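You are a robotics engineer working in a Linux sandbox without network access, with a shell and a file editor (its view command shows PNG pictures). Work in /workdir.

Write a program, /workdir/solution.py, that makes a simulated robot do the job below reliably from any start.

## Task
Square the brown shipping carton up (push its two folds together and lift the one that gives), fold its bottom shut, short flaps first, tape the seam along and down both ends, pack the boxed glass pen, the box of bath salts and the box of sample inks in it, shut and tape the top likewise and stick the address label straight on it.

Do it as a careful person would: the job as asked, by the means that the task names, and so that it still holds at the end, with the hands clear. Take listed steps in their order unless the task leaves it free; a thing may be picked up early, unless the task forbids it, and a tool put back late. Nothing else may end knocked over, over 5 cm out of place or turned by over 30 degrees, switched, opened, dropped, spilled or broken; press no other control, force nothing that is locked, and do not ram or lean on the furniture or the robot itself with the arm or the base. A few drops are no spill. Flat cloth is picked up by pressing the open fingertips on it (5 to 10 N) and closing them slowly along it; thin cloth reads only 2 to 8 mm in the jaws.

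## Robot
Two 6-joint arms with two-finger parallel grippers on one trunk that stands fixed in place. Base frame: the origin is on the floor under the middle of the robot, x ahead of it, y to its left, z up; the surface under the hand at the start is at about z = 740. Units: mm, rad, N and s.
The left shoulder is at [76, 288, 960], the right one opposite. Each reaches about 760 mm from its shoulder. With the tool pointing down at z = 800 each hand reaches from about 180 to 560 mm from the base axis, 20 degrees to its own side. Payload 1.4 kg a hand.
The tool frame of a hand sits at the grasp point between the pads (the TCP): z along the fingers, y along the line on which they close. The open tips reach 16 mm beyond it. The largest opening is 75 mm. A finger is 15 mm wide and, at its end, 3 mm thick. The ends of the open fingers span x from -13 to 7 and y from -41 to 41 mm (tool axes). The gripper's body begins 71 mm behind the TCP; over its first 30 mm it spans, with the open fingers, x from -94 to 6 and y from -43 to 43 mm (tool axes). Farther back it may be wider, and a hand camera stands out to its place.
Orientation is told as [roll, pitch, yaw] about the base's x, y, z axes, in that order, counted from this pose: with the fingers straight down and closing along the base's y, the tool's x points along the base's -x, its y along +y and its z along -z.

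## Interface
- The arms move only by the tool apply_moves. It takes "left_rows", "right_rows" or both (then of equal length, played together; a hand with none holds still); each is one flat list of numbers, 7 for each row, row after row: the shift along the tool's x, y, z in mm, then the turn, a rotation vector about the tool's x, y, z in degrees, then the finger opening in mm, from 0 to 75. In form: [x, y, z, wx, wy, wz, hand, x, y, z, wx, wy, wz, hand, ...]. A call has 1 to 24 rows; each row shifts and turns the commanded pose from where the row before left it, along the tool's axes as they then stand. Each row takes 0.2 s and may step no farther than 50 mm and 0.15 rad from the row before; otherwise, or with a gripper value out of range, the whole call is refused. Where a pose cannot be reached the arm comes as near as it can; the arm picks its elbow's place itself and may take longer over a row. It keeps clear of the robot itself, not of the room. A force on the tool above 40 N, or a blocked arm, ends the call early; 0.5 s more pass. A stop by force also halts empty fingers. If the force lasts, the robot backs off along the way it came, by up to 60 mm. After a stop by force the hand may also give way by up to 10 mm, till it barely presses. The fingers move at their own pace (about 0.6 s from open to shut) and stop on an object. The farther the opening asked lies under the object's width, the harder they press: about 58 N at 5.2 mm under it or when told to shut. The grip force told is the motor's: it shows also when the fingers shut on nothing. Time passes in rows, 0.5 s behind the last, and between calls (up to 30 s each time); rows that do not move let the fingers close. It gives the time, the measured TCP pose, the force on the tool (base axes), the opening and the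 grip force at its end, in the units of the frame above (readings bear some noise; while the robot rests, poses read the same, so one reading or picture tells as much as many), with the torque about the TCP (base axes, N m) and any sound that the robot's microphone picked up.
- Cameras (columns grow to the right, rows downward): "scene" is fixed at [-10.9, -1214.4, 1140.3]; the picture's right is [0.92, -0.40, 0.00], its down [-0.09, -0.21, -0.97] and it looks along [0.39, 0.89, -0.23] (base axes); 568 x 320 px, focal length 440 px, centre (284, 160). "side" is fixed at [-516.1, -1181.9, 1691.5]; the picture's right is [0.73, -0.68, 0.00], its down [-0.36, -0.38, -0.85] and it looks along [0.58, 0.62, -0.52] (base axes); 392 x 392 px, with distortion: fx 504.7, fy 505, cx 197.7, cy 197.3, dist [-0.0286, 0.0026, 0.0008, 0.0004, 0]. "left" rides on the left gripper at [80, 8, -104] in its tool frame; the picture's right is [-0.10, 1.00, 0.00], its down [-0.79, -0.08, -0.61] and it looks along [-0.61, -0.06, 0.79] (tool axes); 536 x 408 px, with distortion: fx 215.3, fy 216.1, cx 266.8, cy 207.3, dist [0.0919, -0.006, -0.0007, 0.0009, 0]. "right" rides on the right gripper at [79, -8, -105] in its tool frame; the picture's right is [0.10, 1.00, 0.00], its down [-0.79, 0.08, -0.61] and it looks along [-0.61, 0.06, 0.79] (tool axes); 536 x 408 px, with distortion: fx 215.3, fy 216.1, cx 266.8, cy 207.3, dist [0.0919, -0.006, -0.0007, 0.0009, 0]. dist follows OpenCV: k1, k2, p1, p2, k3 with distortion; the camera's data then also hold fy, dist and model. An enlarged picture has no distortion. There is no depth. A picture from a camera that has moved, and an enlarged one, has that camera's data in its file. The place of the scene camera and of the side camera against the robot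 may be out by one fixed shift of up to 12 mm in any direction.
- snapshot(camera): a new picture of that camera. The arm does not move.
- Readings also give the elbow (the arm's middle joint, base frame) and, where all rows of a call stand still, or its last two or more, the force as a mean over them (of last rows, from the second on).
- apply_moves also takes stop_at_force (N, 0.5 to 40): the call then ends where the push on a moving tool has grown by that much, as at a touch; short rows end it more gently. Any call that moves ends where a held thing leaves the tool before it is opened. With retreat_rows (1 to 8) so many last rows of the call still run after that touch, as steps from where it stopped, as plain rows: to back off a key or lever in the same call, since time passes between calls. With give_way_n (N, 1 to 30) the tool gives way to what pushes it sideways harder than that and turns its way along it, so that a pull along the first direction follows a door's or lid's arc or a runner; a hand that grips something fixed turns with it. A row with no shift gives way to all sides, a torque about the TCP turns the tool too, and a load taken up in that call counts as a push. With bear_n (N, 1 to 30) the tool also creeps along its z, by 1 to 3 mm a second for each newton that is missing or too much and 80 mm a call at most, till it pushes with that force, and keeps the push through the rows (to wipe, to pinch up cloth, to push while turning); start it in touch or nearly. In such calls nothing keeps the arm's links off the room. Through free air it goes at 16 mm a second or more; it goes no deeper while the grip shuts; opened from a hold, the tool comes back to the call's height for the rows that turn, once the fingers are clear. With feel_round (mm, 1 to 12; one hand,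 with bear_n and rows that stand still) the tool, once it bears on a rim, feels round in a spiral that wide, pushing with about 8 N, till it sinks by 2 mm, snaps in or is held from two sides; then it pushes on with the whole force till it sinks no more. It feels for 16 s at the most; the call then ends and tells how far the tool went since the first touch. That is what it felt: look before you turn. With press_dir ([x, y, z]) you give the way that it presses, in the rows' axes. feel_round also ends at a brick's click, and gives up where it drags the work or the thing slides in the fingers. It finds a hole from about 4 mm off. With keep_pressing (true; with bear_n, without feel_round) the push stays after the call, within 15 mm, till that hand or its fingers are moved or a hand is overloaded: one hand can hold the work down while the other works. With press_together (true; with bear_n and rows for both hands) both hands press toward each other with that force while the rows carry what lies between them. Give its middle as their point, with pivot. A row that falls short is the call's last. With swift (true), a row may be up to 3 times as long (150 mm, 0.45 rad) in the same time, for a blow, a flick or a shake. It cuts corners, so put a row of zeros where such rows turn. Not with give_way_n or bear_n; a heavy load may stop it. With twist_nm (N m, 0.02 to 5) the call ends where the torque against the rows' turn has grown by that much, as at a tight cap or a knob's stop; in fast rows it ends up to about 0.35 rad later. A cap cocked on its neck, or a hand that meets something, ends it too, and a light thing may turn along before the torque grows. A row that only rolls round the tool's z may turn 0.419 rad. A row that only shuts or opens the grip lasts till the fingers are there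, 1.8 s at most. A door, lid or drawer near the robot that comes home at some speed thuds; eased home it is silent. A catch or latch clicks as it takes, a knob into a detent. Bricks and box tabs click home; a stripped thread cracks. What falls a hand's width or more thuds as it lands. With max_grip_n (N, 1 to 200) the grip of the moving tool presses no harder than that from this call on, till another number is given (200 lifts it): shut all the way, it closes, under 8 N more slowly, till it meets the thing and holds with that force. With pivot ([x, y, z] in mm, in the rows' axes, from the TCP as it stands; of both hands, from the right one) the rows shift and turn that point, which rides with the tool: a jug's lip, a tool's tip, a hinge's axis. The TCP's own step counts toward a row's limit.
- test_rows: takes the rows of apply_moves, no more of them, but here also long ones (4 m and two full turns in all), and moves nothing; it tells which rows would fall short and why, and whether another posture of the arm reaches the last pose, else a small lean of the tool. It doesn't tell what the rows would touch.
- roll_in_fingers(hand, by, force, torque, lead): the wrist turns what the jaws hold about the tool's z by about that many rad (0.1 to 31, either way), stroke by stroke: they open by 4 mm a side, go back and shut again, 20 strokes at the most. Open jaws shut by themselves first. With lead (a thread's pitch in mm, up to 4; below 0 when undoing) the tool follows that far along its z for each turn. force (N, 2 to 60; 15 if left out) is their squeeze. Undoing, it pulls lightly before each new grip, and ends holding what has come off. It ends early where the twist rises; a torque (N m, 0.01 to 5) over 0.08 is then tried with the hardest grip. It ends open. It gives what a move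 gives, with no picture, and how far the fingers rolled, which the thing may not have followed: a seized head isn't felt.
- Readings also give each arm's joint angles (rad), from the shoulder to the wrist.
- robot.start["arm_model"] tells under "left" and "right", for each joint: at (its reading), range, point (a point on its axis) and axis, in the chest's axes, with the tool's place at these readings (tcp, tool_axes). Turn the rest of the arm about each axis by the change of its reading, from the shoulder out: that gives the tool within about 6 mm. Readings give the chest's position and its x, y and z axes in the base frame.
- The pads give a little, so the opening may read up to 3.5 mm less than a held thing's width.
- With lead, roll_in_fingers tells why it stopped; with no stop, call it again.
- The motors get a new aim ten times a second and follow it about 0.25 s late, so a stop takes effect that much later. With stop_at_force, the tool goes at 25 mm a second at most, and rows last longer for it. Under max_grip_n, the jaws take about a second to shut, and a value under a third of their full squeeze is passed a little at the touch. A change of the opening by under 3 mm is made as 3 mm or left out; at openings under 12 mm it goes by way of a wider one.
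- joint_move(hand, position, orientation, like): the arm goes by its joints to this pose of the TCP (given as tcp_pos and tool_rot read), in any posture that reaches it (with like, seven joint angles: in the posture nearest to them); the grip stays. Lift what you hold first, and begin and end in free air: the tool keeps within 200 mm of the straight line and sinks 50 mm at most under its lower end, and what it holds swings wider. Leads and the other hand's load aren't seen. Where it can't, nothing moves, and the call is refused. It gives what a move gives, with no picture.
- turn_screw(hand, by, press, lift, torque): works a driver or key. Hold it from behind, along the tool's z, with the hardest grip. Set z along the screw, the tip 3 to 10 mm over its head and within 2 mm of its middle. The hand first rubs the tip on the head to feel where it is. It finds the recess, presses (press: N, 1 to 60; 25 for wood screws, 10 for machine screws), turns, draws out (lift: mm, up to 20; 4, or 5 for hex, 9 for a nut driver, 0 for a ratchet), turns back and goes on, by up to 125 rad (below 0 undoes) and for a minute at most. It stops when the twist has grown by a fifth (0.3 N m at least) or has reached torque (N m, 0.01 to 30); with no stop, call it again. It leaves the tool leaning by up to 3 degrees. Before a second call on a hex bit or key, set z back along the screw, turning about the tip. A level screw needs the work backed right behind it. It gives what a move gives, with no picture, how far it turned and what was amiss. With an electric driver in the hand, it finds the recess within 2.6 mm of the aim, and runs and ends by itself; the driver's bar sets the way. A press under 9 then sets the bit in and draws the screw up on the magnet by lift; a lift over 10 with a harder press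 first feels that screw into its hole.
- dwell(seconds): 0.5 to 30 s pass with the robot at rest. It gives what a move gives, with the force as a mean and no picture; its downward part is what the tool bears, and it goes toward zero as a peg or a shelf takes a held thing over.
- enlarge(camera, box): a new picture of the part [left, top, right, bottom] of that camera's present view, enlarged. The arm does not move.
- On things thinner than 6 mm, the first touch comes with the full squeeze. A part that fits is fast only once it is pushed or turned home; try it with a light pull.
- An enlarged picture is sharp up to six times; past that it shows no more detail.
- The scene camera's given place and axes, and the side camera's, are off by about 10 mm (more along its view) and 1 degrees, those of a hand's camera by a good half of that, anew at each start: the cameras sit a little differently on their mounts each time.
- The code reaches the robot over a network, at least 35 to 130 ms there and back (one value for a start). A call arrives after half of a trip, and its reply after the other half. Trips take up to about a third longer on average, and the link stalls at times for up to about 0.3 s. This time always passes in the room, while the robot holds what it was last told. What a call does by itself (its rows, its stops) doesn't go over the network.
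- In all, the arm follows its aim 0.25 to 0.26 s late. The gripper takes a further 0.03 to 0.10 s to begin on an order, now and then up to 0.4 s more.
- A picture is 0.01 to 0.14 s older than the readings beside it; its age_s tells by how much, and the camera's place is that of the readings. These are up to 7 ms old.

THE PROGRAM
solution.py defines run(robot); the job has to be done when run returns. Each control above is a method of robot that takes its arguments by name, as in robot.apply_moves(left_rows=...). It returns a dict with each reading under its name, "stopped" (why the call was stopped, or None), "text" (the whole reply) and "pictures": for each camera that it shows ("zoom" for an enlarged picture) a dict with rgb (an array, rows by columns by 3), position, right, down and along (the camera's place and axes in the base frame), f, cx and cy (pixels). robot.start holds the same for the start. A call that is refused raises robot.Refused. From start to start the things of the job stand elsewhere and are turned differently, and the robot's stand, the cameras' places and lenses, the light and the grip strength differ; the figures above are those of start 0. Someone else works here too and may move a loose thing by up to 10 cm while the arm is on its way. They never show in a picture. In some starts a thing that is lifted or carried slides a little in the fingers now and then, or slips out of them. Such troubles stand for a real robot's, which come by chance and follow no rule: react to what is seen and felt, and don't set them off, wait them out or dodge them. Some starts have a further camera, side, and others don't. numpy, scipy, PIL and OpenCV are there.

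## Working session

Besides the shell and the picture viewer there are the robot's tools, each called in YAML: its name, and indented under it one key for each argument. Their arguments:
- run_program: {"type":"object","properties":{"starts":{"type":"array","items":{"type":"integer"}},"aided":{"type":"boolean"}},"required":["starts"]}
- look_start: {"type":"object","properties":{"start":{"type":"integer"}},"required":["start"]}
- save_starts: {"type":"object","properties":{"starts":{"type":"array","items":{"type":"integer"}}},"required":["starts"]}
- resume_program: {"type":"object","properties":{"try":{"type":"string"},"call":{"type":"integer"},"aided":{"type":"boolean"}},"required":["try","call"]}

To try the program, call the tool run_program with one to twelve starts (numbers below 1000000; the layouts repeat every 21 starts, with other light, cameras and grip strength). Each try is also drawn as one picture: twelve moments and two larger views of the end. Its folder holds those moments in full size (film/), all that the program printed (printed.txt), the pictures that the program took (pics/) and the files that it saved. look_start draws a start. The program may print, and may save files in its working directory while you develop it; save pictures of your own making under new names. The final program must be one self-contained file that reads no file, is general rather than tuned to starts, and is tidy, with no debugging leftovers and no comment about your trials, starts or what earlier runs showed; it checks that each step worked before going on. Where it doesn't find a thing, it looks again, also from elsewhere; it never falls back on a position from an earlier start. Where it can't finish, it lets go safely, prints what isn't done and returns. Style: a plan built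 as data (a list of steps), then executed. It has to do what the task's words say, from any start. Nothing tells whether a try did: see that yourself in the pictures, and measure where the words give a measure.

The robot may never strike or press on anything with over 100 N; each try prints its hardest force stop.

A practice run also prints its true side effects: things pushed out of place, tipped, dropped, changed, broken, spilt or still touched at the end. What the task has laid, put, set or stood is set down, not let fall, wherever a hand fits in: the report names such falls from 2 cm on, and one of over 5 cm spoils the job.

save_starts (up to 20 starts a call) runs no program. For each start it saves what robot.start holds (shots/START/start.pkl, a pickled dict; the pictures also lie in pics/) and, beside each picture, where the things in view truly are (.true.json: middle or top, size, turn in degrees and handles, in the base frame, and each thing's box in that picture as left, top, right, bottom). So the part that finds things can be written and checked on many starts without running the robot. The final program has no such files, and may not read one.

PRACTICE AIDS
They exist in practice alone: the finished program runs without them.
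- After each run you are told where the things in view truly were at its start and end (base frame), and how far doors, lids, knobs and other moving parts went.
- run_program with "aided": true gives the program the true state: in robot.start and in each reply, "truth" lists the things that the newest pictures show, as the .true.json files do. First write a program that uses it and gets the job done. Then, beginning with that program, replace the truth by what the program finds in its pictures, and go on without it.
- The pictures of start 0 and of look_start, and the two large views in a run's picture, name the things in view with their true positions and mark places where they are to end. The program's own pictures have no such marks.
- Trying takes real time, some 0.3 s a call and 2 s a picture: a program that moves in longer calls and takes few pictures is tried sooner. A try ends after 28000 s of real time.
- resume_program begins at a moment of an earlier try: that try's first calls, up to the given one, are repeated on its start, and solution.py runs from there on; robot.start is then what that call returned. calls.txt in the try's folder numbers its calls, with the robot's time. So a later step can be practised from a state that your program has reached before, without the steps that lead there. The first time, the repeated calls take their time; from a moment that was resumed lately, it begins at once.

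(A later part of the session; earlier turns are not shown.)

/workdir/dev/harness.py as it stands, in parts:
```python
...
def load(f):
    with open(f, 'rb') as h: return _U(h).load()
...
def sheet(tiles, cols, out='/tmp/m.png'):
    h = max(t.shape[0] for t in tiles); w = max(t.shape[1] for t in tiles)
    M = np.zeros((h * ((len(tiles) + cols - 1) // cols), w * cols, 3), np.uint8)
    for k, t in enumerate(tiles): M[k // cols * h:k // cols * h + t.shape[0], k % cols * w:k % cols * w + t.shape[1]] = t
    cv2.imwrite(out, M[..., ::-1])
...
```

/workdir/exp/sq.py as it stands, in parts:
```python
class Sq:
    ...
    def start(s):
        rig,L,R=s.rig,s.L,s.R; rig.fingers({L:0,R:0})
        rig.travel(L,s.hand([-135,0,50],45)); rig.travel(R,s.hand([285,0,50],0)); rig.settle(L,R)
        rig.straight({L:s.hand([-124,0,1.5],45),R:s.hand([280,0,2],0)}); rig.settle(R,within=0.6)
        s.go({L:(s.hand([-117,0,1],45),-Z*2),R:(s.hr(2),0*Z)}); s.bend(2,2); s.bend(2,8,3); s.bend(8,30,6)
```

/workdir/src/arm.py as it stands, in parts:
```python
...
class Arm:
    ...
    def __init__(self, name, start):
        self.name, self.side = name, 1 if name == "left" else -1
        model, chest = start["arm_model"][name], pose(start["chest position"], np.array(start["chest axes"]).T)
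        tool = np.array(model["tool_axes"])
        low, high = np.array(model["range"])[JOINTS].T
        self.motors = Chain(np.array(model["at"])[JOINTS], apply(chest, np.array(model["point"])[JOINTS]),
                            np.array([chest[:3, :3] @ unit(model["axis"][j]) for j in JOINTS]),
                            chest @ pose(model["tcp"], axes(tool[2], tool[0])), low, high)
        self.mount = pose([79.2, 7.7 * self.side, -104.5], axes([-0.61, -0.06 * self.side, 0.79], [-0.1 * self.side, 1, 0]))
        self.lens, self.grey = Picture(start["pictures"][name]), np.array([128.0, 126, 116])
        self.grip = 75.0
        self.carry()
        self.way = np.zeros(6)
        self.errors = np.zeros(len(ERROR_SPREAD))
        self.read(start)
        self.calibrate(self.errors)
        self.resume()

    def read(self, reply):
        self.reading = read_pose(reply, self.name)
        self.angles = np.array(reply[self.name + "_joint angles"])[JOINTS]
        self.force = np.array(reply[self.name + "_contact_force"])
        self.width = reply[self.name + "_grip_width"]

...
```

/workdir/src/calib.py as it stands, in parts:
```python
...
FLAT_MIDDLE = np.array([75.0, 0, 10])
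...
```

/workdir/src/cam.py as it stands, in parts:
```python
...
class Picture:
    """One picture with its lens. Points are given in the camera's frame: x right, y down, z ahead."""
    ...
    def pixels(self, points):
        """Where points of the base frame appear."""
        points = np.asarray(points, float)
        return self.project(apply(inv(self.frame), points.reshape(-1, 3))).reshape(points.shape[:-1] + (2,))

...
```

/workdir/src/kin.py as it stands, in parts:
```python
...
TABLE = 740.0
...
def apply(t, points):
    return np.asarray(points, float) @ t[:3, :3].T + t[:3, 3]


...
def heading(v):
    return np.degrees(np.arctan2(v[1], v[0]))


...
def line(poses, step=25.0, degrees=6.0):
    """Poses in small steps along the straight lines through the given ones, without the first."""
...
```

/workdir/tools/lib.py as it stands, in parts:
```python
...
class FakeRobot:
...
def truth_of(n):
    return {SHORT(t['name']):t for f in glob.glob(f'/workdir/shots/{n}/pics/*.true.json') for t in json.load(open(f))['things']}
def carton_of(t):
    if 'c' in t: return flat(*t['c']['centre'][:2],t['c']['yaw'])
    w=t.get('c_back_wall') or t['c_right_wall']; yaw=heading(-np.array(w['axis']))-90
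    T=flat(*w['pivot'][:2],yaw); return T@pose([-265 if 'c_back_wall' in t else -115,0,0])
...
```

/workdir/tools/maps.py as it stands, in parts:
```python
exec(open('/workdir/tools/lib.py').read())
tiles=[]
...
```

```bash
cd /workdir && cat dev/harness.py exp/common.py exp/h.py exp/tape.py exp/goods.py; cat build.sh tools/dry.py tools/lib.py
```

```text
# ---- development harness (never part of the final program) ----
import pickle, os, sys, time, traceback, io
np.set_printoptions(suppress=True, linewidth=220, precision=1)
class _P(pickle.Pickler):
    def persistent_id(self, o):
        if isinstance(o, type) and globals().get(o.__name__) is o and o.__module__ == __name__: return ('cls', o.__name__)
        if isinstance(o, Tap): return ('tap', '')
    def reducer_override(self, o):
        c = type(o)
        if globals().get(c.__name__) is c and c.__module__ == __name__ and not isinstance(o, BaseException):
            d = dict(o.__dict__)
            if c is Picture:
                d = {k: v for k, v in d.items() if k not in ('colour','tint','warmth')}; d['rgb'] = d['rgb'].astype(np.uint8)
            return object.__new__, (c,), d
        return NotImplemented
class _U(pickle.Unpickler):
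    def persistent_load(self, p): return globals()[p[1]] if p[0] == 'cls' else globals().get('TAP')
def _fix(self, d):
    self.__dict__.update(d); self.rgb = self.rgb.astype(np.float32)
Picture.__setstate__ = _fix
def dump(o, f):
    with open(f, 'wb') as h: _P(h).dump(o)
def load(f):
    with open(f, 'rb') as h: return _U(h).load()
SHORT = lambda n: n.replace('brown shipping carton', 'c').replace(' flap', '').replace('box of ', '').replace('boxed glass ', '').replace(' ', '_')
class Tap:
    def __init__(s, robot):
        s.robot = robot; s.start = robot.start; s.Refused = robot.Refused; s.n = 0; s.truth = {}; s.log = []; s.see(robot.start); s.verbose = True; s.heard_ = []; s.heard = []
    def see(s, r):
        for t in r.get('truth') or []: s.truth[SHORT(t['name'])] = dict(t, n=s.n)
    def __getattr__(s, name):
        def f(**kw):
            r = getattr(s.robot, name)(**kw); s.n += 1; s.see(r)
            extra = [l for l in r['text'].split('\n') if l and not l.startswith(('time', 'left_', 'right_', 'chest', 'left joints', 'right joints', 'taken', 'stops so far', 'stopped in')) and 'of its own' not in l]
            s.heard = getattr(s,'heard_',[]); s.heard_ = s.heard = s.heard + [e for e in extra if 'heard' in e]
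            if (extra and not globals().get('DRY')) or r['stopped']: print('  >>', s.n, r['stopped'] or '', [e[:200] for e in extra])
            s.log.append(dict(n=s.n, name=name, r={k: v for k, v in r.items() if k not in ('pictures', 'text')}))
            return r
        return f
def hinges():
    t = TAP.truth; g = lambda k: ('%4.0f' % t[k]['now'] + ('' if t[k]['n'] == TAP.n else '?')) if k in t else '   -'
    c = t.get('c', {})
    return 'walls' + g('c_right_wall') + g('c_back_wall') + g('c_left_wall') + ' bot(l,r,f,b)' + ''.join(g(f'c_{k}_bottom') for k in ('left', 'right', 'front', 'back')) + ' top' + ''.join(g(f'c_{k}_top') for k in ('left', 'right', 'front', 'back')) + f" c{c.get('centre')} yaw {c.get('yaw')} tilt {c.get('tilt')}" + ('' if c.get('n') == TAP.n else '?')
def show(*arms, tag=''):
    for a in arms:
        print(TAP.n, tag, a.name[0], 'tip', apply(a.tool, TIP), 'err', apply(a.tool, TIP) - apply(a.target, TIP), 'dq', np.degrees(a.q - a.goal), 'F', a.force, 'w', a.width)
def scene(name, cam='scene', at=None, span=500):
    p = Picture(TAP.start['pictures'][cam]) if cam in TAP.start.get('pictures', {}) else TAP.cams[cam]
    if at is None: d = TAP.snapshot(camera=cam)['pictures'][cam]
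    else:
        c = apply(inv(p.read), at); u, v = p.project(c)[0]; hh = min(p.focal[0] * span / 2 / c[2], p.height / 2); hw = min(hh * p.width / p.height, p.width / 2)
        u = np.clip(u, hw, p.width - hw); v = np.clip(v, hh, p.height - hh)
        d = TAP.enlarge(camera=cam, box=[int(u - hw), int(v - hh), int(u + hw), int(v + hh)])['pictures']['zoom']
    cv2.imwrite(f'v{TAP.n:04d}_{name}.png', d['rgb'][..., ::-1])
def checkpoint(job, name):
    dump(dict(job=job, n=TAP.n, truth=TAP.truth, cams=TAP.cams), f'ck_{TAP.n:04d}_{name}.pkl'); print('CHECKPOINT', TAP.n, name)
def begin(robot, resume=None):
    global TAP
    TAP = Tap(robot)
    if resume:
        import glob
        d = load(sorted(glob.glob('/workdir/runs/' + resume))[-1]); TAP.n = d['n']; TAP.truth = d['truth']; TAP.cams = d['cams']; TAP.see(robot.start)
        for a in d['job'].rig.arms:
            if not hasattr(a,'weight'): a.carry(a.held)
            if not hasattr(a,'thrust'): a.thrust=np.zeros(3)
            a.calibrate(a.errors)
        d['job'].rig.heard=''
        return d['job']
    TAP.cams = {c: Picture(p) for c, p in robot.start['pictures'].items()}
def draw(im, pic, segs, col, scale=1):
    for a, b in segs:
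        P = np.linspace(a, b, 10); P = P[P[:, 2] > 10]
        if len(P) > 1: cv2.polylines(im, [(((pic.project(P) + .5) * scale - .5) * 16).round().astype(np.int32)], False, col, 1, cv2.LINE_AA, 4)
def sheet(tiles, cols, out='/tmp/m.png'):
    h = max(t.shape[0] for t in tiles); w = max(t.shape[1] for t in tiles)
    M = np.zeros((h * ((len(tiles) + cols - 1) // cols), w * cols, 3), np.uint8)
    for k, t in enumerate(tiles): M[k // cols * h:k // cols * h + t.shape[0], k % cols * w:k % cols * w + t.shape[1]] = t
    cv2.imwrite(out, M[..., ::-1])
def truth_carton(t=None, G=np.eye(4)):
    t = t or TAP.truth; parts = {k: v for k, v in t.items() if k.startswith('c_') and 'now' in v}
    newest = max(v.get('n', 0) for v in parts.values()); fresh = {k: v for k, v in parts.items() if v.get('n', 0) == newest}
    ws = [(v.get('n', 0), v['now'] if 'back' not in k else 180 - v['now']) for k, v in parts.items() if k.endswith('wall')]
    c = Carton(np.eye(4), max(ws)[1] if ws else 2.0)
    for (w, e) in c.flaps:
        k = f"c_{w}_{'top' if e > 0 else 'bottom'}"
        if k in parts: c.flaps[w, e] = parts[k]['now']
    P = c.panels(); A, B = [], []
    for k, v in fresh.items():
        _, w, kind = k.split('_')
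        if kind == 'wall': A.append(P[w].frame[:3, 3]); B.append(v['centre'])
        else:
            e = 1 if kind == 'top' else -1
            A += [P[w, e].frame[:3, 3], c.flap(w, e)[:3, 3]]; B += [v['centre'], v['pivot']]
    A, B = np.array(A), np.array(B, float); r = Rotation.align_vectors(B - B.mean(0), A - A.mean(0))[0].as_matrix()
    c.frame = pose(B.mean(0) - r @ A.mean(0), r); c.misfit = np.abs(apply(c.frame, A) - B).max(); c.frame = G @ c.frame
    return c
def describe(c):
    f = c.frame
    return f"at {f[:3,3]} x {f[:3,0].round(2).tolist()} z {f[:3,2].round(2).tolist()} corner {c.corner:.1f} bot(f,r,b,l) {np.array([c.flaps[w,-1] for w in WALLS])} top {np.array([c.flaps[w,1] for w in WALLS])}"
WHY=[False]; _plan=Rig.plan
def _plan_why(self,arm,layers,costs=0.0,links=None,touched=None,others=None,room=5.0,**scene):
    w=_plan(self,arm,layers,costs,links,touched,others,room,**scene)
    if w is None and WHY[0]:
        layers=np.asarray(layers); cs=np.broadcast_to(costs,layers.shape[:2]); out=[]
        for k,l in enumerate(layers):
            qs,sl=arm.chain.inverse(l); ok=(sl>0)&np.isfinite(cs[k])
            if not ok.any(): out.append(f'{k}:reach({np.degrees(sl[np.isfinite(cs[k])].max()):.0f})'); continue
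            kw=dict(other=None if others is None else others[k],touched=touched[k] if touched else (),**scene); f=self.clearance(arm,qs[ok],**kw)
            if f.max()<room:
                q=qs[ok][f.argmax()]; names=[n for n in list(self.obstacles)+['table','arm'] if self.clearance(arm,q,**{**kw,'ignore':(*kw.get('ignore',()),n)})[0]>f.max()+1e-6]
                if self.clearance(arm,q,**{**kw,'touched':()})[0]>f.max()+1e-6: names.append('touched')
                out.append(f'{k}:{f.max():.0f}{names or "body"}')
        print('  no plan',arm.name,len(layers),'layers:',' '.join(out) or 'no chain')
    return w
Rig.plan=_plan_why

_call0=Rig.call; TRACE=[]
def _call_traced(self,name,**k):
    t0=time.time(); r=_call0(self,name,**k)
    if 'TAP' in globals() and not globals().get('DRY'):
        fr=[f.name for f in traceback.extract_stack()[:-1] if f.filename.endswith('solution.py') and f.name not in('play','run','call')]
        with open('trace.txt','a') as h:
            print(TAP.n,f"{r.get('time',0):.0f}s +{time.time()-t0:.1f}",'>'.join(fr[-3:]),*[f"| {a.name[0]} {apply(a.tool,TIP).round().astype(int)} e{apply(a.tool,TIP)-apply(a.target,TIP)} {gap(a.tool,a.target)[1]:.1f}d L{np.degrees(np.abs(a.lead).max()):.1f} F{a.force.round().astype(int)} w{a.width:.0f}" for a in self.arms if a.name+'_rows' in k or k.get('camera')==a.name],r['stopped'] or '',file=h)
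    return r
Rig.call=_call_traced
class Job: pass
def truth_obstacles(rig, board_x):
    t=TAP.truth
    for k in ('pen','bath_salts','sample_inks','red_tape_gun','label_feeder'):
        if k in t:
            s=np.array(t[k]['size']); rig.obstacles[k]=[Box(pose(t[k]['centre'],rot(Z,t[k]['yaw'])),-s/2,s/2)]
    rig.obstacles['board']=[Box(pose([board_x,-200,TABLE],rot(Y,20)),[0,-300,0],[200,300,320])]
def park(rig,arm):
    rig.travel(arm,np.array([-0.5,-0.2,1.9,1.2,1.57,0]))
def calibrate(job,views=7):
    rig=job.rig; cal=job.cal=Calibration(rig)
    for a in rig.arms[::-1]:
        p=Picture(rig.robot.start['pictures'][a.name]); print('mount',a.find_mount(p)); cal.add(rig.placed(a,p))
    for a in rig.arms[::-1]:
        park(rig,rig.other(a))
        for k in range(views):
            rig.travel(a,cal.next_view(a)); ok=cal.add(rig.look(a)); print(a.name,ok,round(cal.misfit,2),cal.places)
        print(a.errors)
def tframe(job,k):
    t=TAP.truth[k]; return job.G@pose(t['centre'],rot(Z,t['yaw']))
def t_obstacles(job):
    for k in ('pen','bath_salts','sample_inks','red_tape_gun','label_feeder'):
        if k in TAP.truth:
            s=np.array(TAP.truth[k]['size']); job.rig.obstacles[k]=[Box(tframe(job,k),-s/2,s/2)]
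    if 'address_label' in TAP.truth:
        F=tframe(job,'address_label'); job.rig.obstacles['label_feeder']=[Box(F,[-60,-35,-75],[60,85,2]),Box(F,[-40,-60,-6],[40,57,4])]
class H(Handling):
    def see(s,tag=''):
        s.place_carton(truth_carton(G=s.job.G)); print(TAP.n,tag,describe(s.carton)); return s.carton
    def note(s,tag):
        if globals().get('DRY'): return
        c=truth_carton(G=s.job.G); f=c.frame
        print(TAP.n,tag,*[f"{a.name[0]}{apply(a.tool,TIP)-apply(a.target,TIP)}" for a in s.rig.arms],'|',f[:2,3].round().astype(int),round(wrap(heading(f[:3,0])+90,180)),'c',round(c.corner,1),*[np.array([c.flaps[w,e] for w in WALLS]).round().astype(int) for e in (-1,1)])
    def sync(s,tag=''):
        if not globals().get('DRY'): s.see(tag)
def hand(job):
    h=H(job.rig); h.job=job
    for k in list(job.rig.obstacles):
        if k=='c' or k in Carton(np.eye(4)).panels(): del job.rig.obstacles[k]
    return h
def tell(ways):
    for a,w in ways.items(): print(a.name,'cost',round(w.cost,1),'z',[p[:3,2].round(1).tolist() for p in w.poses[[1,len(w.poses)//2,-1]]],'q',np.degrees(w.qs[[1,-1]]).astype(int).tolist())
def lying(x,y,yaw): return pose([x,y,0],rot(Z,yaw)@axes(X,-Y))
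def bottom_up(x,y,yaw): return pose([x,y,0],rot(Z,yaw)@axes(-Z,-Y))
def upright(x,y,yaw): return pose([x,y,0],rot(Z,yaw)@axes(Z,-Y))
def move(h,*keys,force=7,driver=None):
    rs=[r for r in (h.plan_carry(h.carton,keys,d) for d in ([driver] if driver else h.rig.arms)) if r]
    if not rs: raise Trouble('no carry')
    r=min(rs,key=lambda r:sum(w.cost for w in r.ways.values())); print(list(r.grips.values()))
    tell(r.ways); h.carry(r,force=force); h.sync('free')
def site_of(c):
    f=c.wall('front'); return flat(f[0,3],f[1,3],heading(f[:3,0]))
def rested_frames(c,keys,lift=0):
    fr=[c.copy(f).rested().frame for f in line([c.frame,*keys],60,15)]
    return [shifted(f,Z*lift) for f in fr[:-1]]+fr[-1:]
def wrench(a):
    """force at the tip that explains the joints' bend beyond the feed-forward"""
    m=a.angles; aim=a.motors.inverse(a.sent)[0][0]; tau=(aim-m-FRICTION*a.way)*STIFFNESS
    tool,jac=(x[0] for x in a.chain.jacobians(a.q)); r=tool[:3,:3]@TIP
    A=(jac[:3].T+np.cross(jac[3:].T,r))*1e-3; w=1/(FRICTION*STIFFNESS+.02)
    return np.linalg.lstsq(A*w[:,None],tau*w,rcond=None)[0],(tau*1000).round()
def peek(rig,arm,eye,at,span=None,room=8,name=None):
    opts=[(r,ab) for r in range(-150,181,30) for ab in (10,20,30,36)]
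    offs=np.vstack([[0,0,0],np.random.default_rng(0).normal(0,45,(20,3))])
    w=rig.choose(arm,[[aimed(arm,eye+o,at,r,ab)] for r,ab in opts for o in offs],np.array([ab/10+abs(r)/90+np.linalg.norm(o)/20 for r,ab in opts for o in offs]),room=room)
    if w is None: print('no view',eye); return None
    rig.travel(arm,w.qs[0]); return snap(rig,arm,at,span,name)
def snap(rig,arm,at,span,name):
    p=rig.look(arm,at,span) if span else rig.look(arm)
    if name: cv2.imwrite(f'v{TAP.n:04d}_{name}.png',p.rgb[...,::-1].astype(np.uint8))
    return p
class T(Taping):
    def park(s,a): park(s.rig,a)
    def check(s,n): checkpoint(s.hands.job,n)
    def note(s,top,grasp,key):
        if globals().get('DRY'): return
        rig=s.rig; g=inv(top)@rig.right.tool@inv(grasp); c=truth_carton(G=s.hands.job.G); f=inv(top)@c.frame
        print(TAP.n,np.array(key,float).tolist(),'roller',apply(g,ROLLER),'a',round(np.degrees(np.arctan2(-g[2,0],g[0,0])),1),'| c',f[:3,3]+[0,0,57.25],round(wrap(heading(f[:3,0]),180),1),'L',apply(inv(top),apply(rig.left.tool,TIP)))
def back_off(h,p,M):
    last=p.angles[-1]; A=np.linspace(last,0.6*last-4,5)[1:]
    h.push_flaps(p,A,M*np.array([.7,.4,.1,0]),rows=2)
    h.rig.straight({a:shifted(a.target,22*Z) for a in p.ways}); h.sync('free')
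def tgun(job): return tframe(job,'red_tape_gun')
def regrasp(job,lean):
    rig=job.rig; L,R=rig.arms; dry=globals().get('DRY'); rig.obstacles.pop('red_tape_gun',None)
    k=Carrying(rig); gun=job.gun=Gun(); k.place(gun,tgun(job)); job.gun_home=gun.frame
    A=[gun_grasp(False,l) for l in (0,10,20,30,40)]; B=gun_grasp(True,lean)
    spots=[gun.lying(x,y,yaw) for x in range(420,601,40) for y in range(-700,-399,40) for yaw in range(-180,180,15)]
    ca=k.rate(R,gun,gun.frame,A)[0]; cs=k.rate(R,gun,spots,A); cb=k.rate(R,gun,spots,[B])
    tot=(ca+cs).min(1)+cb[:,0]+np.array([sum(np.divide(gap(s,gun.frame),(100,90))) for s in spots])
    free=np.array([min(b.distance(apply(s,gun.balls()[:,:3])).min() for n,bs in rig.obstacles.items() if n!=gun.name for b in bs) if np.isfinite(t) else 0 for s,t in zip(spots,tot)])
    tot[free<70]=np.inf; i=np.argmin(tot); a=A[np.argmin(ca+cs[i])]; print('spot',spots[i][:2,3],heading(spots[i][:,0]),tot[i])
    k.hover(R,gun,a)
    if not dry:
        rig.call('dwell',seconds=6); rig.look(R); k.place(gun,tgun(job)); k.hover(R,gun,a)
    print(k.take(R,gun,a),R.width)
    if dry: k.hold(R,gun,a)
    k.set_down(R,gun,spots[i]); k.hover(R,gun,B)
    if not dry:
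        rig.look(R); k.place(gun,tgun(job)); k.hover(R,gun,B)
    print(k.take(R,gun,B),R.width)
    if dry: k.hold(R,gun,B)
TK={'pen':'pen','bath salts':'bath_salts','inks':'sample_inks'}
def goods(job):
    k=Carrying(job.rig); job.goods={t.name:t for t in (boxed('pen',[200,44,33],1.0),boxed('bath salts',[100,55,40],2.0),boxed('inks',[80,52,45],1.5))}
    for n,t in job.goods.items(): job.rig.obstacles.pop(TK[n],None); k.place(t,tframe(job,TK[n]))
def fetch(job,arm,t,grasp):
    rig=job.rig; k=Carrying(rig); dry=globals().get('DRY')
    k.hover(arm,t,grasp)
    if not dry:
        snap(rig,arm,None,None,'hover'); f=tframe(job,TK[t.name]); 
        if f[:3,0]@t.frame[:3,0]<0: f=f@pose(r=rot(Z,180))
        print('found',gap(f,t.frame)); k.place(t,f); k.hover(arm,t,grasp)
    print(t.name,k.take(arm,t,grasp),arm.width,arm.force)
    if dry: k.hold(arm,t,grasp)
#!/bin/bash
# build.sh [extra files...]: sources + harness + extras -> solution.py ; no extras = final program
cd /workdir
python3 - "$@" <<'P'
import sys
parts=[open('src/'+f).read().strip('\n') for f in open('src/ORDER').read().split()]
if len(sys.argv)>1: parts+=[open(f).read().strip('\n') for f in ['dev/harness.py']+sys.argv[1:]]
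s='\n\n\n'.join(parts)+'\n'
compile(s,'solution.py','exec'); open('solution.py','w').write(s)
P
"""dry run of solution.py on an ideal robot: python3 tools/dry.py START [truth-checkpoint glob]"""
import sys,pickle,os,glob,time
import numpy as np
os.makedirs('/tmp/dry',exist_ok=True); os.chdir('/tmp/dry')
exec(compile(open('/workdir/solution.py').read(),'solution.py','exec'))
class Dry:
    class Refused(Exception): pass
    def __init__(s,n): s.start=pickle.load(open(f'/workdir/shots/{n}/start.pkl','rb')); s.start.pop('truth',None); s.t=0
    def reply(s):
        r=dict(stopped=None,text='heard: rip, snap',time=s.t)
        for a in RIG[0].arms:
            m=a.goal-np.radians(a.errors[:6]); m=m-a.sag(m); T=a.motors.forward(m); j=np.zeros(7); j[JOINTS]=m
            r.update({a.name+'_tcp_pos':T[:3,3],a.name+'_tool_rot':Rotation.from_matrix(T[:3,:3]@DOWN.T).as_euler('xyz'),a.name+'_joint angles':j,a.name+'_contact_force':np.zeros(3),a.name+'_torque':np.zeros(3),a.name+'_grip_width':a.grip})
        return r
    def apply_moves(s,**k): s.t+=.5+.2*len(k.get('left_rows') or k.get('right_rows'))/7; return s.reply()
    def joint_move(s,**k): return s.reply()
    def dwell(s,**k): return s.reply()
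    def snapshot(s,camera): return dict(stopped=None,text='',pictures={camera:s.start['pictures'].get(camera,s.start['pictures']['scene'])})
    def enlarge(s,camera,box): return dict(stopped=None,text='',pictures={'zoom':s.start['pictures'].get(camera,s.start['pictures']['scene'])})
RIG=[]; _call=Rig.call
def call(self,*a,**k): RIG[:]=[self]; return _call(self,*a,**k)
Rig.call=call; DRY=True; t0=time.time(); d=Dry(int(sys.argv[1])); run(d); print('dry ok: robot s',round(d.t),'cpu s',round(time.time()-t0))
import pickle,sys,glob,json,os
for _f in open('/workdir/src/ORDER').read().split(): exec(compile(open('/workdir/src/'+_f).read(),_f,'exec'))
exec(open('/workdir/dev/harness.py').read())
class FakeRobot:
    class Refused(Exception): pass
    def __init__(s,n): s.start=pickle.load(open(f'/workdir/shots/{n}/start.pkl','rb'))
def truth_of(n):
    return {SHORT(t['name']):t for f in glob.glob(f'/workdir/shots/{n}/pics/*.true.json') for t in json.load(open(f))['things']}
def carton_of(t):
    if 'c' in t: return flat(*t['c']['centre'][:2],t['c']['yaw'])
    w=t.get('c_back_wall') or t['c_right_wall']; yaw=heading(-np.array(w['axis']))-90
    T=flat(*w['pivot'][:2],yaw); return T@pose([-265 if 'c_back_wall' in t else -115,0,0])
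exec(open('/workdir/exp/common.py').read())
```

```bash
cd /workdir && for f in exp/e30.py exp/e31.py exp/e32.py exp/e33.py exp/e34.py exp/e29.py; do echo "## $f"; cat $f; done; ls exp; ls shots/4 shots/4/pics; cat shots/4/pics/*left*.true.json | head -c 1500; ls shots | tr '\n' ' '
```

```text
## exp/e30.py
def run(robot):
    WHY[0]=True
    job=begin(robot,'047*/ck_0357*'); rig=job.rig; L,R=rig.arms; h=hand(job); dry=globals().get('DRY'); c=h.see()
    k=Carrying(rig); k.set_down(R,job.gun,job.gun.frame); rig.look(R); print('gun',job.gun.frame[:3,3],heading(job.gun.frame[:,0]),tgun(job)[:3,3],heading(tgun(job)[:,0]))
    p=h.plan_swivel(c,bottom_up(425,-170,3)); tell(p.ways); h.swivel(p); h.sync('swivelled')
    for goal in (lying(425,-170,3),upright(440,-170,3)):
        p=h.plan_tumble(h.carton,goal); tell(p.ways); h.carry(p); h.sync('tumbled')
    checkpoint(job,'upright')
## exp/e31.py
def run(robot):
    WHY[0]=True
    job=begin(robot,'049*/ck_0394*'); rig=job.rig; L,R=rig.arms; h=hand(job); dry=globals().get('DRY'); c=h.see(); goods(job); k=Carrying(rig)
    rig.park(R)
    for n,t in job.goods.items():
        seat=SEATS[n]; final=[box_grasp(t,f,0,seat.off_centre) for f in (0,1)]
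        opts=[(f,l) for f in (0,1) for l in range(-40,41,10)]
        spots=[t.lying(x,y,yaw) for x in range(270,451,30) for y in range(0,151,30) for yaw in range(0,360,20)]
        g,spot=k.plan_move(L,t,[box_grasp(t,*o) for o in opts],np.array([abs(o[1])/20 for o in opts]),spots,k.rate(R,t,spots,final).min(1))
        print('relay',spot[:2,3],heading(spot[:,0]))
        fetch(job,L,t,g); k.set_down(L,t,spot); rig.park(L)
        fetch(job,R,t,final[k.rate(R,t,t.frame,final).argmin()])
        d=plan_descent(rig,R,t,c); print(d.way.cost,[(apply(inv(floor_of(c)),p[:3,3]).round().tolist(),round(np.degrees(np.arcsin(p[:3,2]@floor_of(c)[:3,1])))) for p in d.way.poses],np.degrees(d.way.qs[-1]))
        snap(rig,R,None,None,'held'); checkpoint(job,'held')
        pack(rig,R,t,d); snap(rig,R,None,None,'packed')
        if not dry:
            print('packed',apply(inv(floor_of(c)),tframe(job,TK[n])[:3,3]),TAP.truth[TK[n]]); c=h.see()
    checkpoint(job,'packed')
## exp/e32.py
def shorts(h,end):
    c=h.carton
    p=h.plan_folding({a:((c.short_wall(a.side),end),0) for a in h.rig.arms},np.array([0,20,40,60,80,100,118,134,148]),lambda a:np.interp(a,[0,90,148],[62,56,38]))
    tell(p.ways); print(h.fold(p,lambda a:np.interp(a,[0,17,60,90,150],[0,350,370,260,170]))); h.sync('free')
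def run(robot):
    WHY[0]=True
    job=begin(robot,'051*/ck_0488*'); rig=job.rig; L,R=rig.arms; h=hand(job); dry=globals().get('DRY'); c=h.see(); k=Carrying(rig)
    for n,t in list(job.goods.items())[1:]:
        seat=SEATS[n]; final=[box_grasp(t,f,0,seat.off_centre) for f in (0,1)]
        if n=='inks':
            opts=[(f,l) for f in (0,1) for l in range(-40,41,10)]
            spots=[t.lying(x,y,yaw) for x in range(270,451,30) for y in range(0,151,30) for yaw in range(0,360,20)]
            g,spot=k.plan_move(L,t,[box_grasp(t,*o) for o in opts],np.array([abs(o[1])/20 for o in opts]),spots,k.rate(R,t,spots,final).min(1))
            fetch(job,L,t,g); k.set_down(L,t,spot); rig.park(L)
            fetch(job,R,t,final[k.rate(R,t,t.frame,final).argmin()])
        d=plan_descent(rig,R,t,c); print(d.way.cost,[(apply(inv(floor_of(c)),p[:3,3]).round().tolist(),round(np.degrees(np.arcsin(p[:3,2]@floor_of(c)[:3,1])))) for p in d.way.poses],np.degrees(d.way.qs[-1]))
        pack(rig,R,t,d); snap(rig,R,None,None,'packed')
        if not dry:
            print('packed',apply(inv(floor_of(c)),tframe(job,TK[n])[:3,3]),TAP.truth[TK[n]]['tilt']); c=h.see()
    checkpoint(job,'packed')
    shorts(h,TOP); checkpoint(job,'shorts')
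## exp/e33.py
def run(robot):
    job=begin(robot,'052*/ck_0598*'); rig=job.rig; L,R=rig.arms; h=hand(job); dry=globals().get('DRY'); c=h.see(); k=Carrying(rig); gun=job.gun; t=T(rig,h); B=gun_grasp(True,-12)
    best=None; home=gun.frame; k.hold(R,gun,B); R.grip,g0=22,R.grip
    for x in (430,460,490):
      for y in (-150,-180):
        for yaw in (35,45):
            shut=c.copy(upright(x,y,yaw)).rested(); shut.flaps.update({(w,TOP):90 for w in WALLS}); s=t.plan(shut,B); print(x,y,yaw,s and round(s.cost))
            if s and (best is None or s.cost<best[0]): best=s.cost,x,y,yaw
    R.carry(); R.grip=g0; k.place(gun,home)
    p=h.plan_swivel(c,upright(*best[1:])); tell(p.ways); h.swivel(p); h.sync('swivelled'); c=h.carton
    for w in SHORT_WALLS: h.carton.flaps[w,TOP]=90
    p=h.plan_folding({a:((c.long_wall(a.side),TOP),-20*a.side) for a in rig.arms},np.array([0,15,30,45,60,75,90]),lambda a:np.interp(a,[0,90],[60,54])); tell(p.ways)
    h.sync()
    assert h.fold(p,lambda a:np.interp(a,[0,14,25,55,70,90],[0,350,430,430,340,260])); h.sync('free'); assert dry or min(h.carton.flaps[w,TOP] for w in LONG_WALLS)>40
    if dry: h.carton.flaps.update({(w,TOP):52 for w in LONG_WALLS}); h.place_carton(h.carton)
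    rig.park(L); k.hover(R,gun,B)
    if not dry: snap(rig,R,None,None,'gun'); k.place(gun,tgun(job)); k.hover(R,gun,B)
    print(k.take(R,gun,B),R.width)
    if dry: k.hold(R,gun,B)
    snap(rig,R,None,None,'gun'); checkpoint(job,'gun')
    shut=h.carton.copy(); shut.flaps.update({(w,TOP):90 for w in WALLS})
    s=t.plan(shut,gun.grasp); print(s.cost,s.slopes); tell({L:s.hold}); tell({L:s.brace})
    t.tape(s,shut,gun.grasp); top=s.seam
    k.set_down(R,gun,gun.frame); h.sync('taped'); rig.park(R); checkpoint(job,'taped')
    scene('tape',at=apply(top,[0,0,-30]),span=250)
    peek(rig,L,apply(top,[-260,20,80]),apply(top,[-118,0,-20]),220,name='end')
    lab=tframe(job,'address_label')[:3,3]; peek(rig,L,lab+[-160,60,110],lab,220,name='label'); peek(rig,L,lab+[-150,120,10],lab,180,name='label'); print(TAP.truth['address_label'])
## exp/e34.py
def lab(tag=''):
    t=TAP.truth['address_label']; print(TAP.n,tag,t['centre'],t['size'],t['yaw'],t['tilt'],t['foot_top_z'],'' if t['n']==TAP.n else '?',TAP.truth.get('label_feeder',{}).get('centre'))
def label_grasp(swing,pitch,up): return pose([-43,0,0],rot(Z,swing)@rot(Y,pitch)@axes(X,up*Y))@pose(-TIP)
def run(robot):
    job=begin(robot,'053*/ck_0713*'); rig=job.rig; L,R=rig.arms; h=hand(job); dry=globals().get('DRY'); c=h.see()
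    F=tframe(job,'address_label')@pose(r=rot(Z,90)); WHY[0]=True
    rig.obstacles['label_feeder']=[Box(F,[-35,-60,-75],[85,60,-1])]
    opts=[(s,p,u) for s in range(-45,46,15) for p in (0,10,20) for u in (1,-1)]
    ways=[[F@label_grasp(*o)@pose(-35*Z),F@label_grasp(*o),shifted(F@label_grasp(*o),70*Z)] for o in opts]
    w=rig.choose(L,ways,np.array([abs(s)/15+p/5 for s,p,u in opts]),grip=14,room=2); print(opts[w.picks[0]],w.cost,np.degrees(w.qs[1]))
    scene('board',at=[700,-380,810],span=200)
    h.go_to({L:w},{L:14}); rig.straight({L:w.poses[1]},step=8); rig.settle(L,within=1); scene('g',at=F[:3,3]-[30,0,0],span=160)
    rig.fingers({L:0}); lab('shut'); print(L.width); checkpoint(job,'pinched')
    for up,back in ((10,0),(25,0),(45,5),(70,25),(90,50)):
        rig.straight({L:shifted(w.poses[1],up*Z-back*F[:3,0])},step=6); scene('g',at=F[:3,3]+[-30,0,30],span=200); lab(up); show(L)
    checkpoint(job,'held')
## exp/e29.py
def run(robot):
    job=begin(robot,'047*/ck_0338*'); rig=job.rig; L,R=rig.arms; h=hand(job); c=h.see(); t=T(rig,h); seam=seam_of(c)@pose([0,-3.6,0]); roll=partial(t.roll,seam,job.gun.grasp); slope=40
    for u in (-116,-121,-126,-131,-136):
        if roll([(u,12,slope,0,-4.5)],rows=2)[2]<2: break
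    push=t.stick(roll,-WALL_REACH,-8,slope)
    roll([(-WALL_REACH,-48,slope,push,0)],step=5); rig.heard=''
    for a in (46,52,58,64,70):
        roll([(-118.5-max(12,-10*np.cos(np.radians(a))+25.5*np.sin(np.radians(a))),-48,a,3,0)],degrees=3)
        if 'snap' in rig.heard: break
    scene('cut',at=apply(seam,[-120,0,-20]),span=200)
    for w in (-54,-60,-66):
        if 'snap' in rig.heard: break
        roll([(-138,w,a,2,0)],rows=3)
    roll([(-170,-30,a,0,0)]); roll([(-240,0,a,0,0)])
base0.py
base1.py
common.py
e1.py
e10.py
e11.py
e12.py
e13.py
e14.py
e15.py
e16.py
e17.py
e18.py
e19.py
e2.py
e20.py
e21.py
e22.py
e23.py
e24.py
e25.py
e26.py
e27.py
e28.py
e29.py
e3.py
e30.py
e31.py
e31d.py
e32.py
e33.py
e34.py
e35.py
e4.py
e5.py
e6.py
e7.py
e8.py
e9.py
goods.py
h.py
man.py
sq.py
tape.py
shots/4:
pics
start.pkl

shots/4/pics:
000_left.json
000_left.png
000_left.true.json
000_right.json
000_right.png
000_right.true.json
000_scene.json
000_scene.png
000_scene.true.json
000_side.json
000_side.png
000_side.true.json
{"time_s": 0.0, "things": [{"name": "brown shipping carton", "centre": [353.0, -154.0, 742.0], "size": [230.0, 111.0, 4.0], "yaw": -77.0, "tilt": 0, "foot_top_z": [740.0, 743.0], "box": [133, 91, 187, 166]}, {"name": "boxed glass pen", "centre": [313.0, 116.0, 756.0], "size": [200.0, 44.0, 33.0], "yaw": 73.0, "tilt": 0, "foot_top_z": [740.0, 773.0], "box": [184, 74, 343, 136]}, {"name": "brown shipping carton inside", "top": [305.0, -165.0, 818.0], "size": [218.0, 138.0], "yaw": -77.0}, {"name": "box of bath salts", "centre": [478.0, 219.0, 760.0], "size": [100.0, 55.0, 40.0], "yaw": -14.0, "tilt": 0, "foot_top_z": [740.0, 780.0], "box": [312, 165, 365, 225]}, {"name": "box of sample inks", "centre": [436.0, 91.0, 762.0], "size": [80.0, 52.0, 45.0], "yaw": -161.0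, "tilt": 0, "foot_top_z": [740.0, 785.0], "box": [236, 157, 286, 217]}, {"name": "address label", "centre": [581.0, 65.0, 815.0], "size": [76.0, 114.0, 0.0], "yaw": -85.0, "tilt": 0, "foot_top_z": [814.0, 816.0], "box": [233, 244, 286, 288]}, {"name": "brown shipping carton left wall", "centre": [344.0, -115.0, 748.0], "moves": "turns", "axis": [-0.98, -0.22, 0.0], "pivot": [361.0, -188.0, 749.0], "now": 2.0, "shut_open": [90.0, 0.0], "box": [43, 90, 185, 194]}, {"name": "brown shipping carton front bottom flap", "centre": [262.0, -175.0, 742.0], "handles": [[224.0, -145.0, 742.0]], "moves": "turns", "axis": [-0.22, 0.98, 0.0], "pivot": [299.0, -167.0, 742.0], "now": 0.0, "shut_open": [90.0, 0.0], "box": [-26, 8, 1350 1 10 11 12 13 14 15 16 17 18 19 2 3 4 5 6 7 8 9 
```

```bash
cd /workdir && python3 - <<'P'
import pickle,cv2,numpy as np
tiles=[]
for n in (0,1,2,3,4,5,7,9):
    s=pickle.load(open(f'shots/{n}/start.pkl','rb'))['pictures']
    row=[]
    for c in ('left','right','scene'):
        im=s[c]['rgb']; im=cv2.resize(im,(int(im.shape[1]*240/im.shape[0]),240),interpolation=cv2.INTER_AREA); row.append(im)
    tiles.append(np.hstack(row))
w=max(t.shape[1] for t in tiles)
tiles=[np.pad(t,((0,0),(0,w-t.shape[1]),(0,0))) for t in tiles]
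M=np.hstack([np.vstack(tiles[:4]),np.vstack(tiles[4:])])
cv2.imwrite('pics/m.png',M[...,::-1]); print(M.shape)
P
```

```text
(960, 2112, 3)
```

View /workdir/pics/m.png

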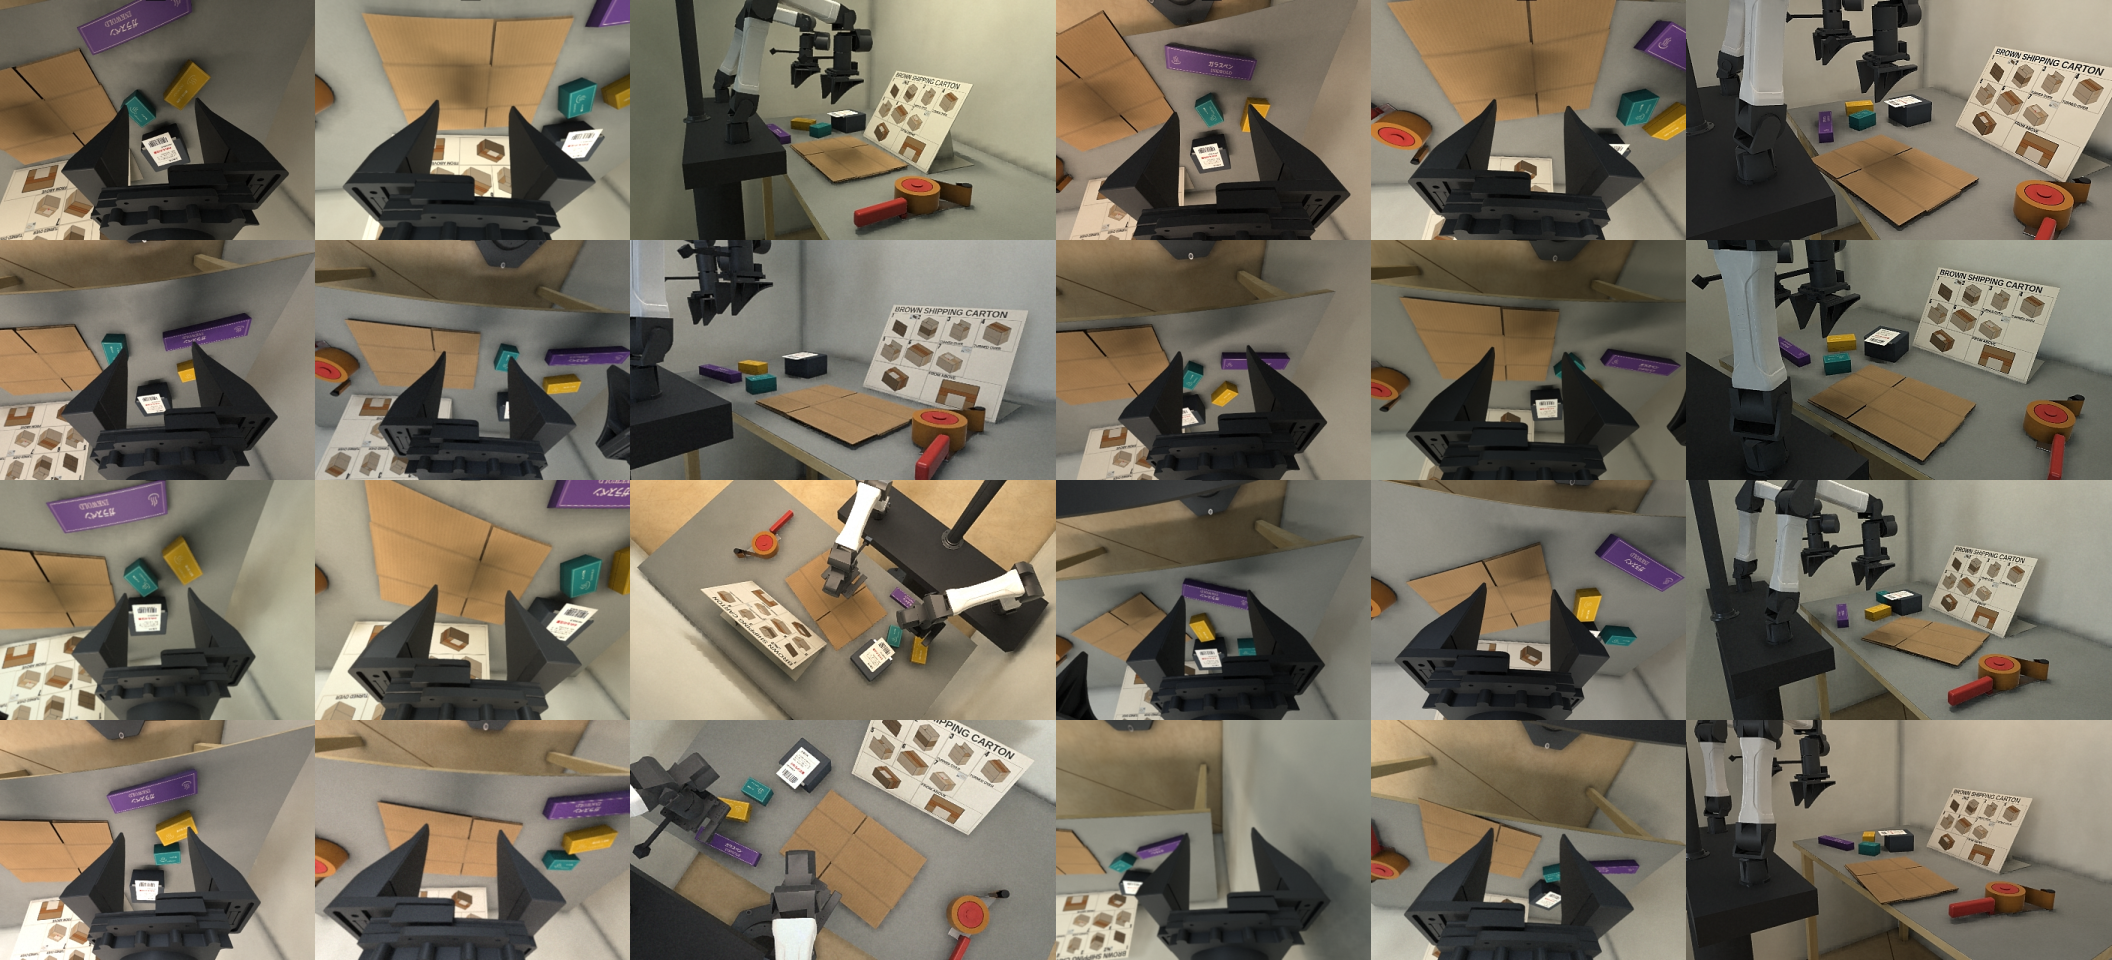

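```bash
cd /workdir && cat > /tmp/geo.py <<'P'
exec(open('/workdir/tools/lib.py').read())
tiles=[]
for n in range(20):
    t=truth_of(n); r=FakeRobot(n); c=carton_of(t); m=apply(c,FLAT_MIDDLE)
    g=lambda k:(str(np.array(t[k]['centre'][:2]).astype(int).tolist())+str(int(t[k]['yaw']))) if k in t else '-'
    print(n,'flat',m[:2].astype(int),int(heading(c[:,0])),'board',g('leaflet'),'gun',g('red_tape_gun'),'label',g('address_label'),'pen',g('pen'),'salts',g('bath_salts'),'inks',g('sample_inks'),list(r.start['pictures']),np.round(r.start['chest position']))
    if n in (0,1,2,3,5,7,9,15):
        xs,ys=np.meshgrid(np.arange(1200,0,-4.),np.arange(700,-1100,-4.),indexing='ij'); P=np.stack([xs,ys,np.full_like(xs,TABLE)],-1)
        p=Picture(r.start['pictures']['scene']); px=p.pixels(P).astype(np.float32); im=cv2.remap(p.rgb.astype(np.uint8),px[...,0],px[...,1],cv2.INTER_LINEAR)
        for y in range(-1000,701,200): cv2.line(im,(int((700-y)/4),0),(int((700-y)/4),6),(255,255,0),1)
        for x in range(0,1201,200): cv2.line(im,(0,int((1200-x)/4)),(6,int((1200-x)/4)),(255,255,0),1)
        cv2.putText(im,str(n),(10,20),0,.6,(255,255,255),2); tiles.append(im)
print([t for n in range(20) for k,t in truth_of(n).items() if k=='leaflet'][:1])
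sheet(tiles,4,'/workdir/pics/m.png')
P
python3 /tmp/geo.py
```

```text
0 flat [ 406 -242] -86 board - gun - label [534, 62]-78 pen [242, 63]-83 salts [381, 147]-46 inks [416, 22]27 ['scene', 'right', 'left', 'side'] [  0.   0. 960.]
1 flat [ 493 -342] -90 board - gun - label [650, 15]-82 pen [414, 174]-82 salts [540, 165]107 inks [438, -63]173 ['scene', 'right', 'left', 'side'] [ -0.  -0. 960.]
2 flat [ 418 -216] -103 board - gun - label [499, 68]-99 pen [244, 52]-89 salts [368, 183]29 inks [393, 74]-153 ['scene', 'right', 'left', 'side'] [  0.   0. 960.]
3 flat [ 516 -151] -97 board - gun - label [657, 123]-100 pen [348, 189]-84 salts [451, 241]109 inks [539, 208]90 ['scene', 'right', 'left', 'side'] [  0.   0. 960.]
4 flat [ 369 -227] -77 board - gun - label [581, 65]-85 pen [313, 116]73 salts [478, 219]-14 inks [436, 91]-161 ['scene', 'right', 'left', 'side'] [  0.   0. 960.]
5 flat [ 441 -268] -90 board - gun - label [646, -72]-80 pen [455, 187]81 salts [607, 89]140 inks [484, -17]144 ['scene', 'right', 'left', 'side'] [ -0.  -0. 960.]
6 flat [ 487 -191] -86 board - gun - label [663, 167]-115 pen [393, 162]-112 salts [511, 323]-104 inks [547, 114]-52 ['scene', 'right', 'left', 'side'] [  0.   0. 960.]
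7 flat [ 541 -321] -68 board - gun - label [616, -28]-89 pen [379, 36]-112 salts [510, -34]12 inks [633, 122]91 ['scene', 'right', 'left', 'side'] [  0.   0. 960.]
8 flat [ 467 -270] -69 board - gun [509, -514]3 label [606, 124]-71 pen [366, 121]-86 salts [471, 168]174 inks [463, 37]16 ['scene', 'right', 'left', 'side'] [ -0.  -0. 960.]
9 flat [ 524 -230] -101 board - gun - label [718, 73]-112 pen [524, 248]-74 salts [692, 233]-124 inks [594, 64]-59 ['scene', 'right', 'left', 'side'] [  0.   0. 960.]
10 flat [ 395 -267] -71 board - gun - label [510, 115]-110 pen [239, 122]-89 salts [382, 143]139 inks [345, -2]-133 ['scene', 'right', 'left', 'side'] [  0.  -0. 960.]
11 flat [ 484 -211] -80 board - gun - label [604, 197]-94 pen [401, 272]113 salts [511, 205]-92 inks [597, 73]161 ['scene', 'right', 'left', 'side'] [  0.  -0. 960.]
12 flat [ 490 -281] -93 board - gun - label [593, 19]-90 pen [276, 72]97 salts [398, 168]151 inks [358, -44]-83 ['scene', 'right', 'left', 'side'] [  0.  -0. 960.]
13 flat [ 478 -206] -69 board - gun - label [607, 122]-85 pen [336, 133]-91 salts [484, 131]-66 inks [609, 254]-85 ['scene', 'right', 'left', 'side'] [ -0.   0. 960.]
14 flat [ 390 -163] -76 board - gun - label [527, 110]-100 pen [350, 91]-11 salts [282, 338]-42 inks [408, 230]-75 ['scene', 'right', 'left', 'side'] [ -0.  -0. 960.]
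15 flat [ 323 -315] -77 board - gun - label [492, 17]-91 pen [266, 76]81 salts [388, 132]-91 inks [385, -26]-3 ['scene', 'right', 'left', 'side'] [ -0.  -0. 960.]
16 flat [ 423 -271] -99 board - gun - label [620, 78]-78 pen [380, 177]-89 salts [539, 236]145 inks [380, -2]158 ['scene', 'right', 'left', 'side'] [  0.  -0. 960.]
17 flat [ 418 -299] -85 board - gun - label [586, -68]-67 pen [305, 75]-91 salts [408, 25]-70 inks [555, 118]-104 ['scene', 'right', 'left', 'side'] [ -0.  -0. 960.]
18 flat [ 475 -250] -90 board - gun - label [600, 70]-90 pen [382, 198]86 salts [492, 219]-48 inks [358, -7]-144 ['scene', 'right', 'left', 'side'] [  0.  -0. 960.]
19 flat [ 382 -291] -105 board - gun - label [500, 20]-90 pen [249, 150]-78 salts [404, 171]9 inks [353, -24]-8 ['scene', 'right', 'left', 'side'] [ -0.   0. 960.]
[]
```

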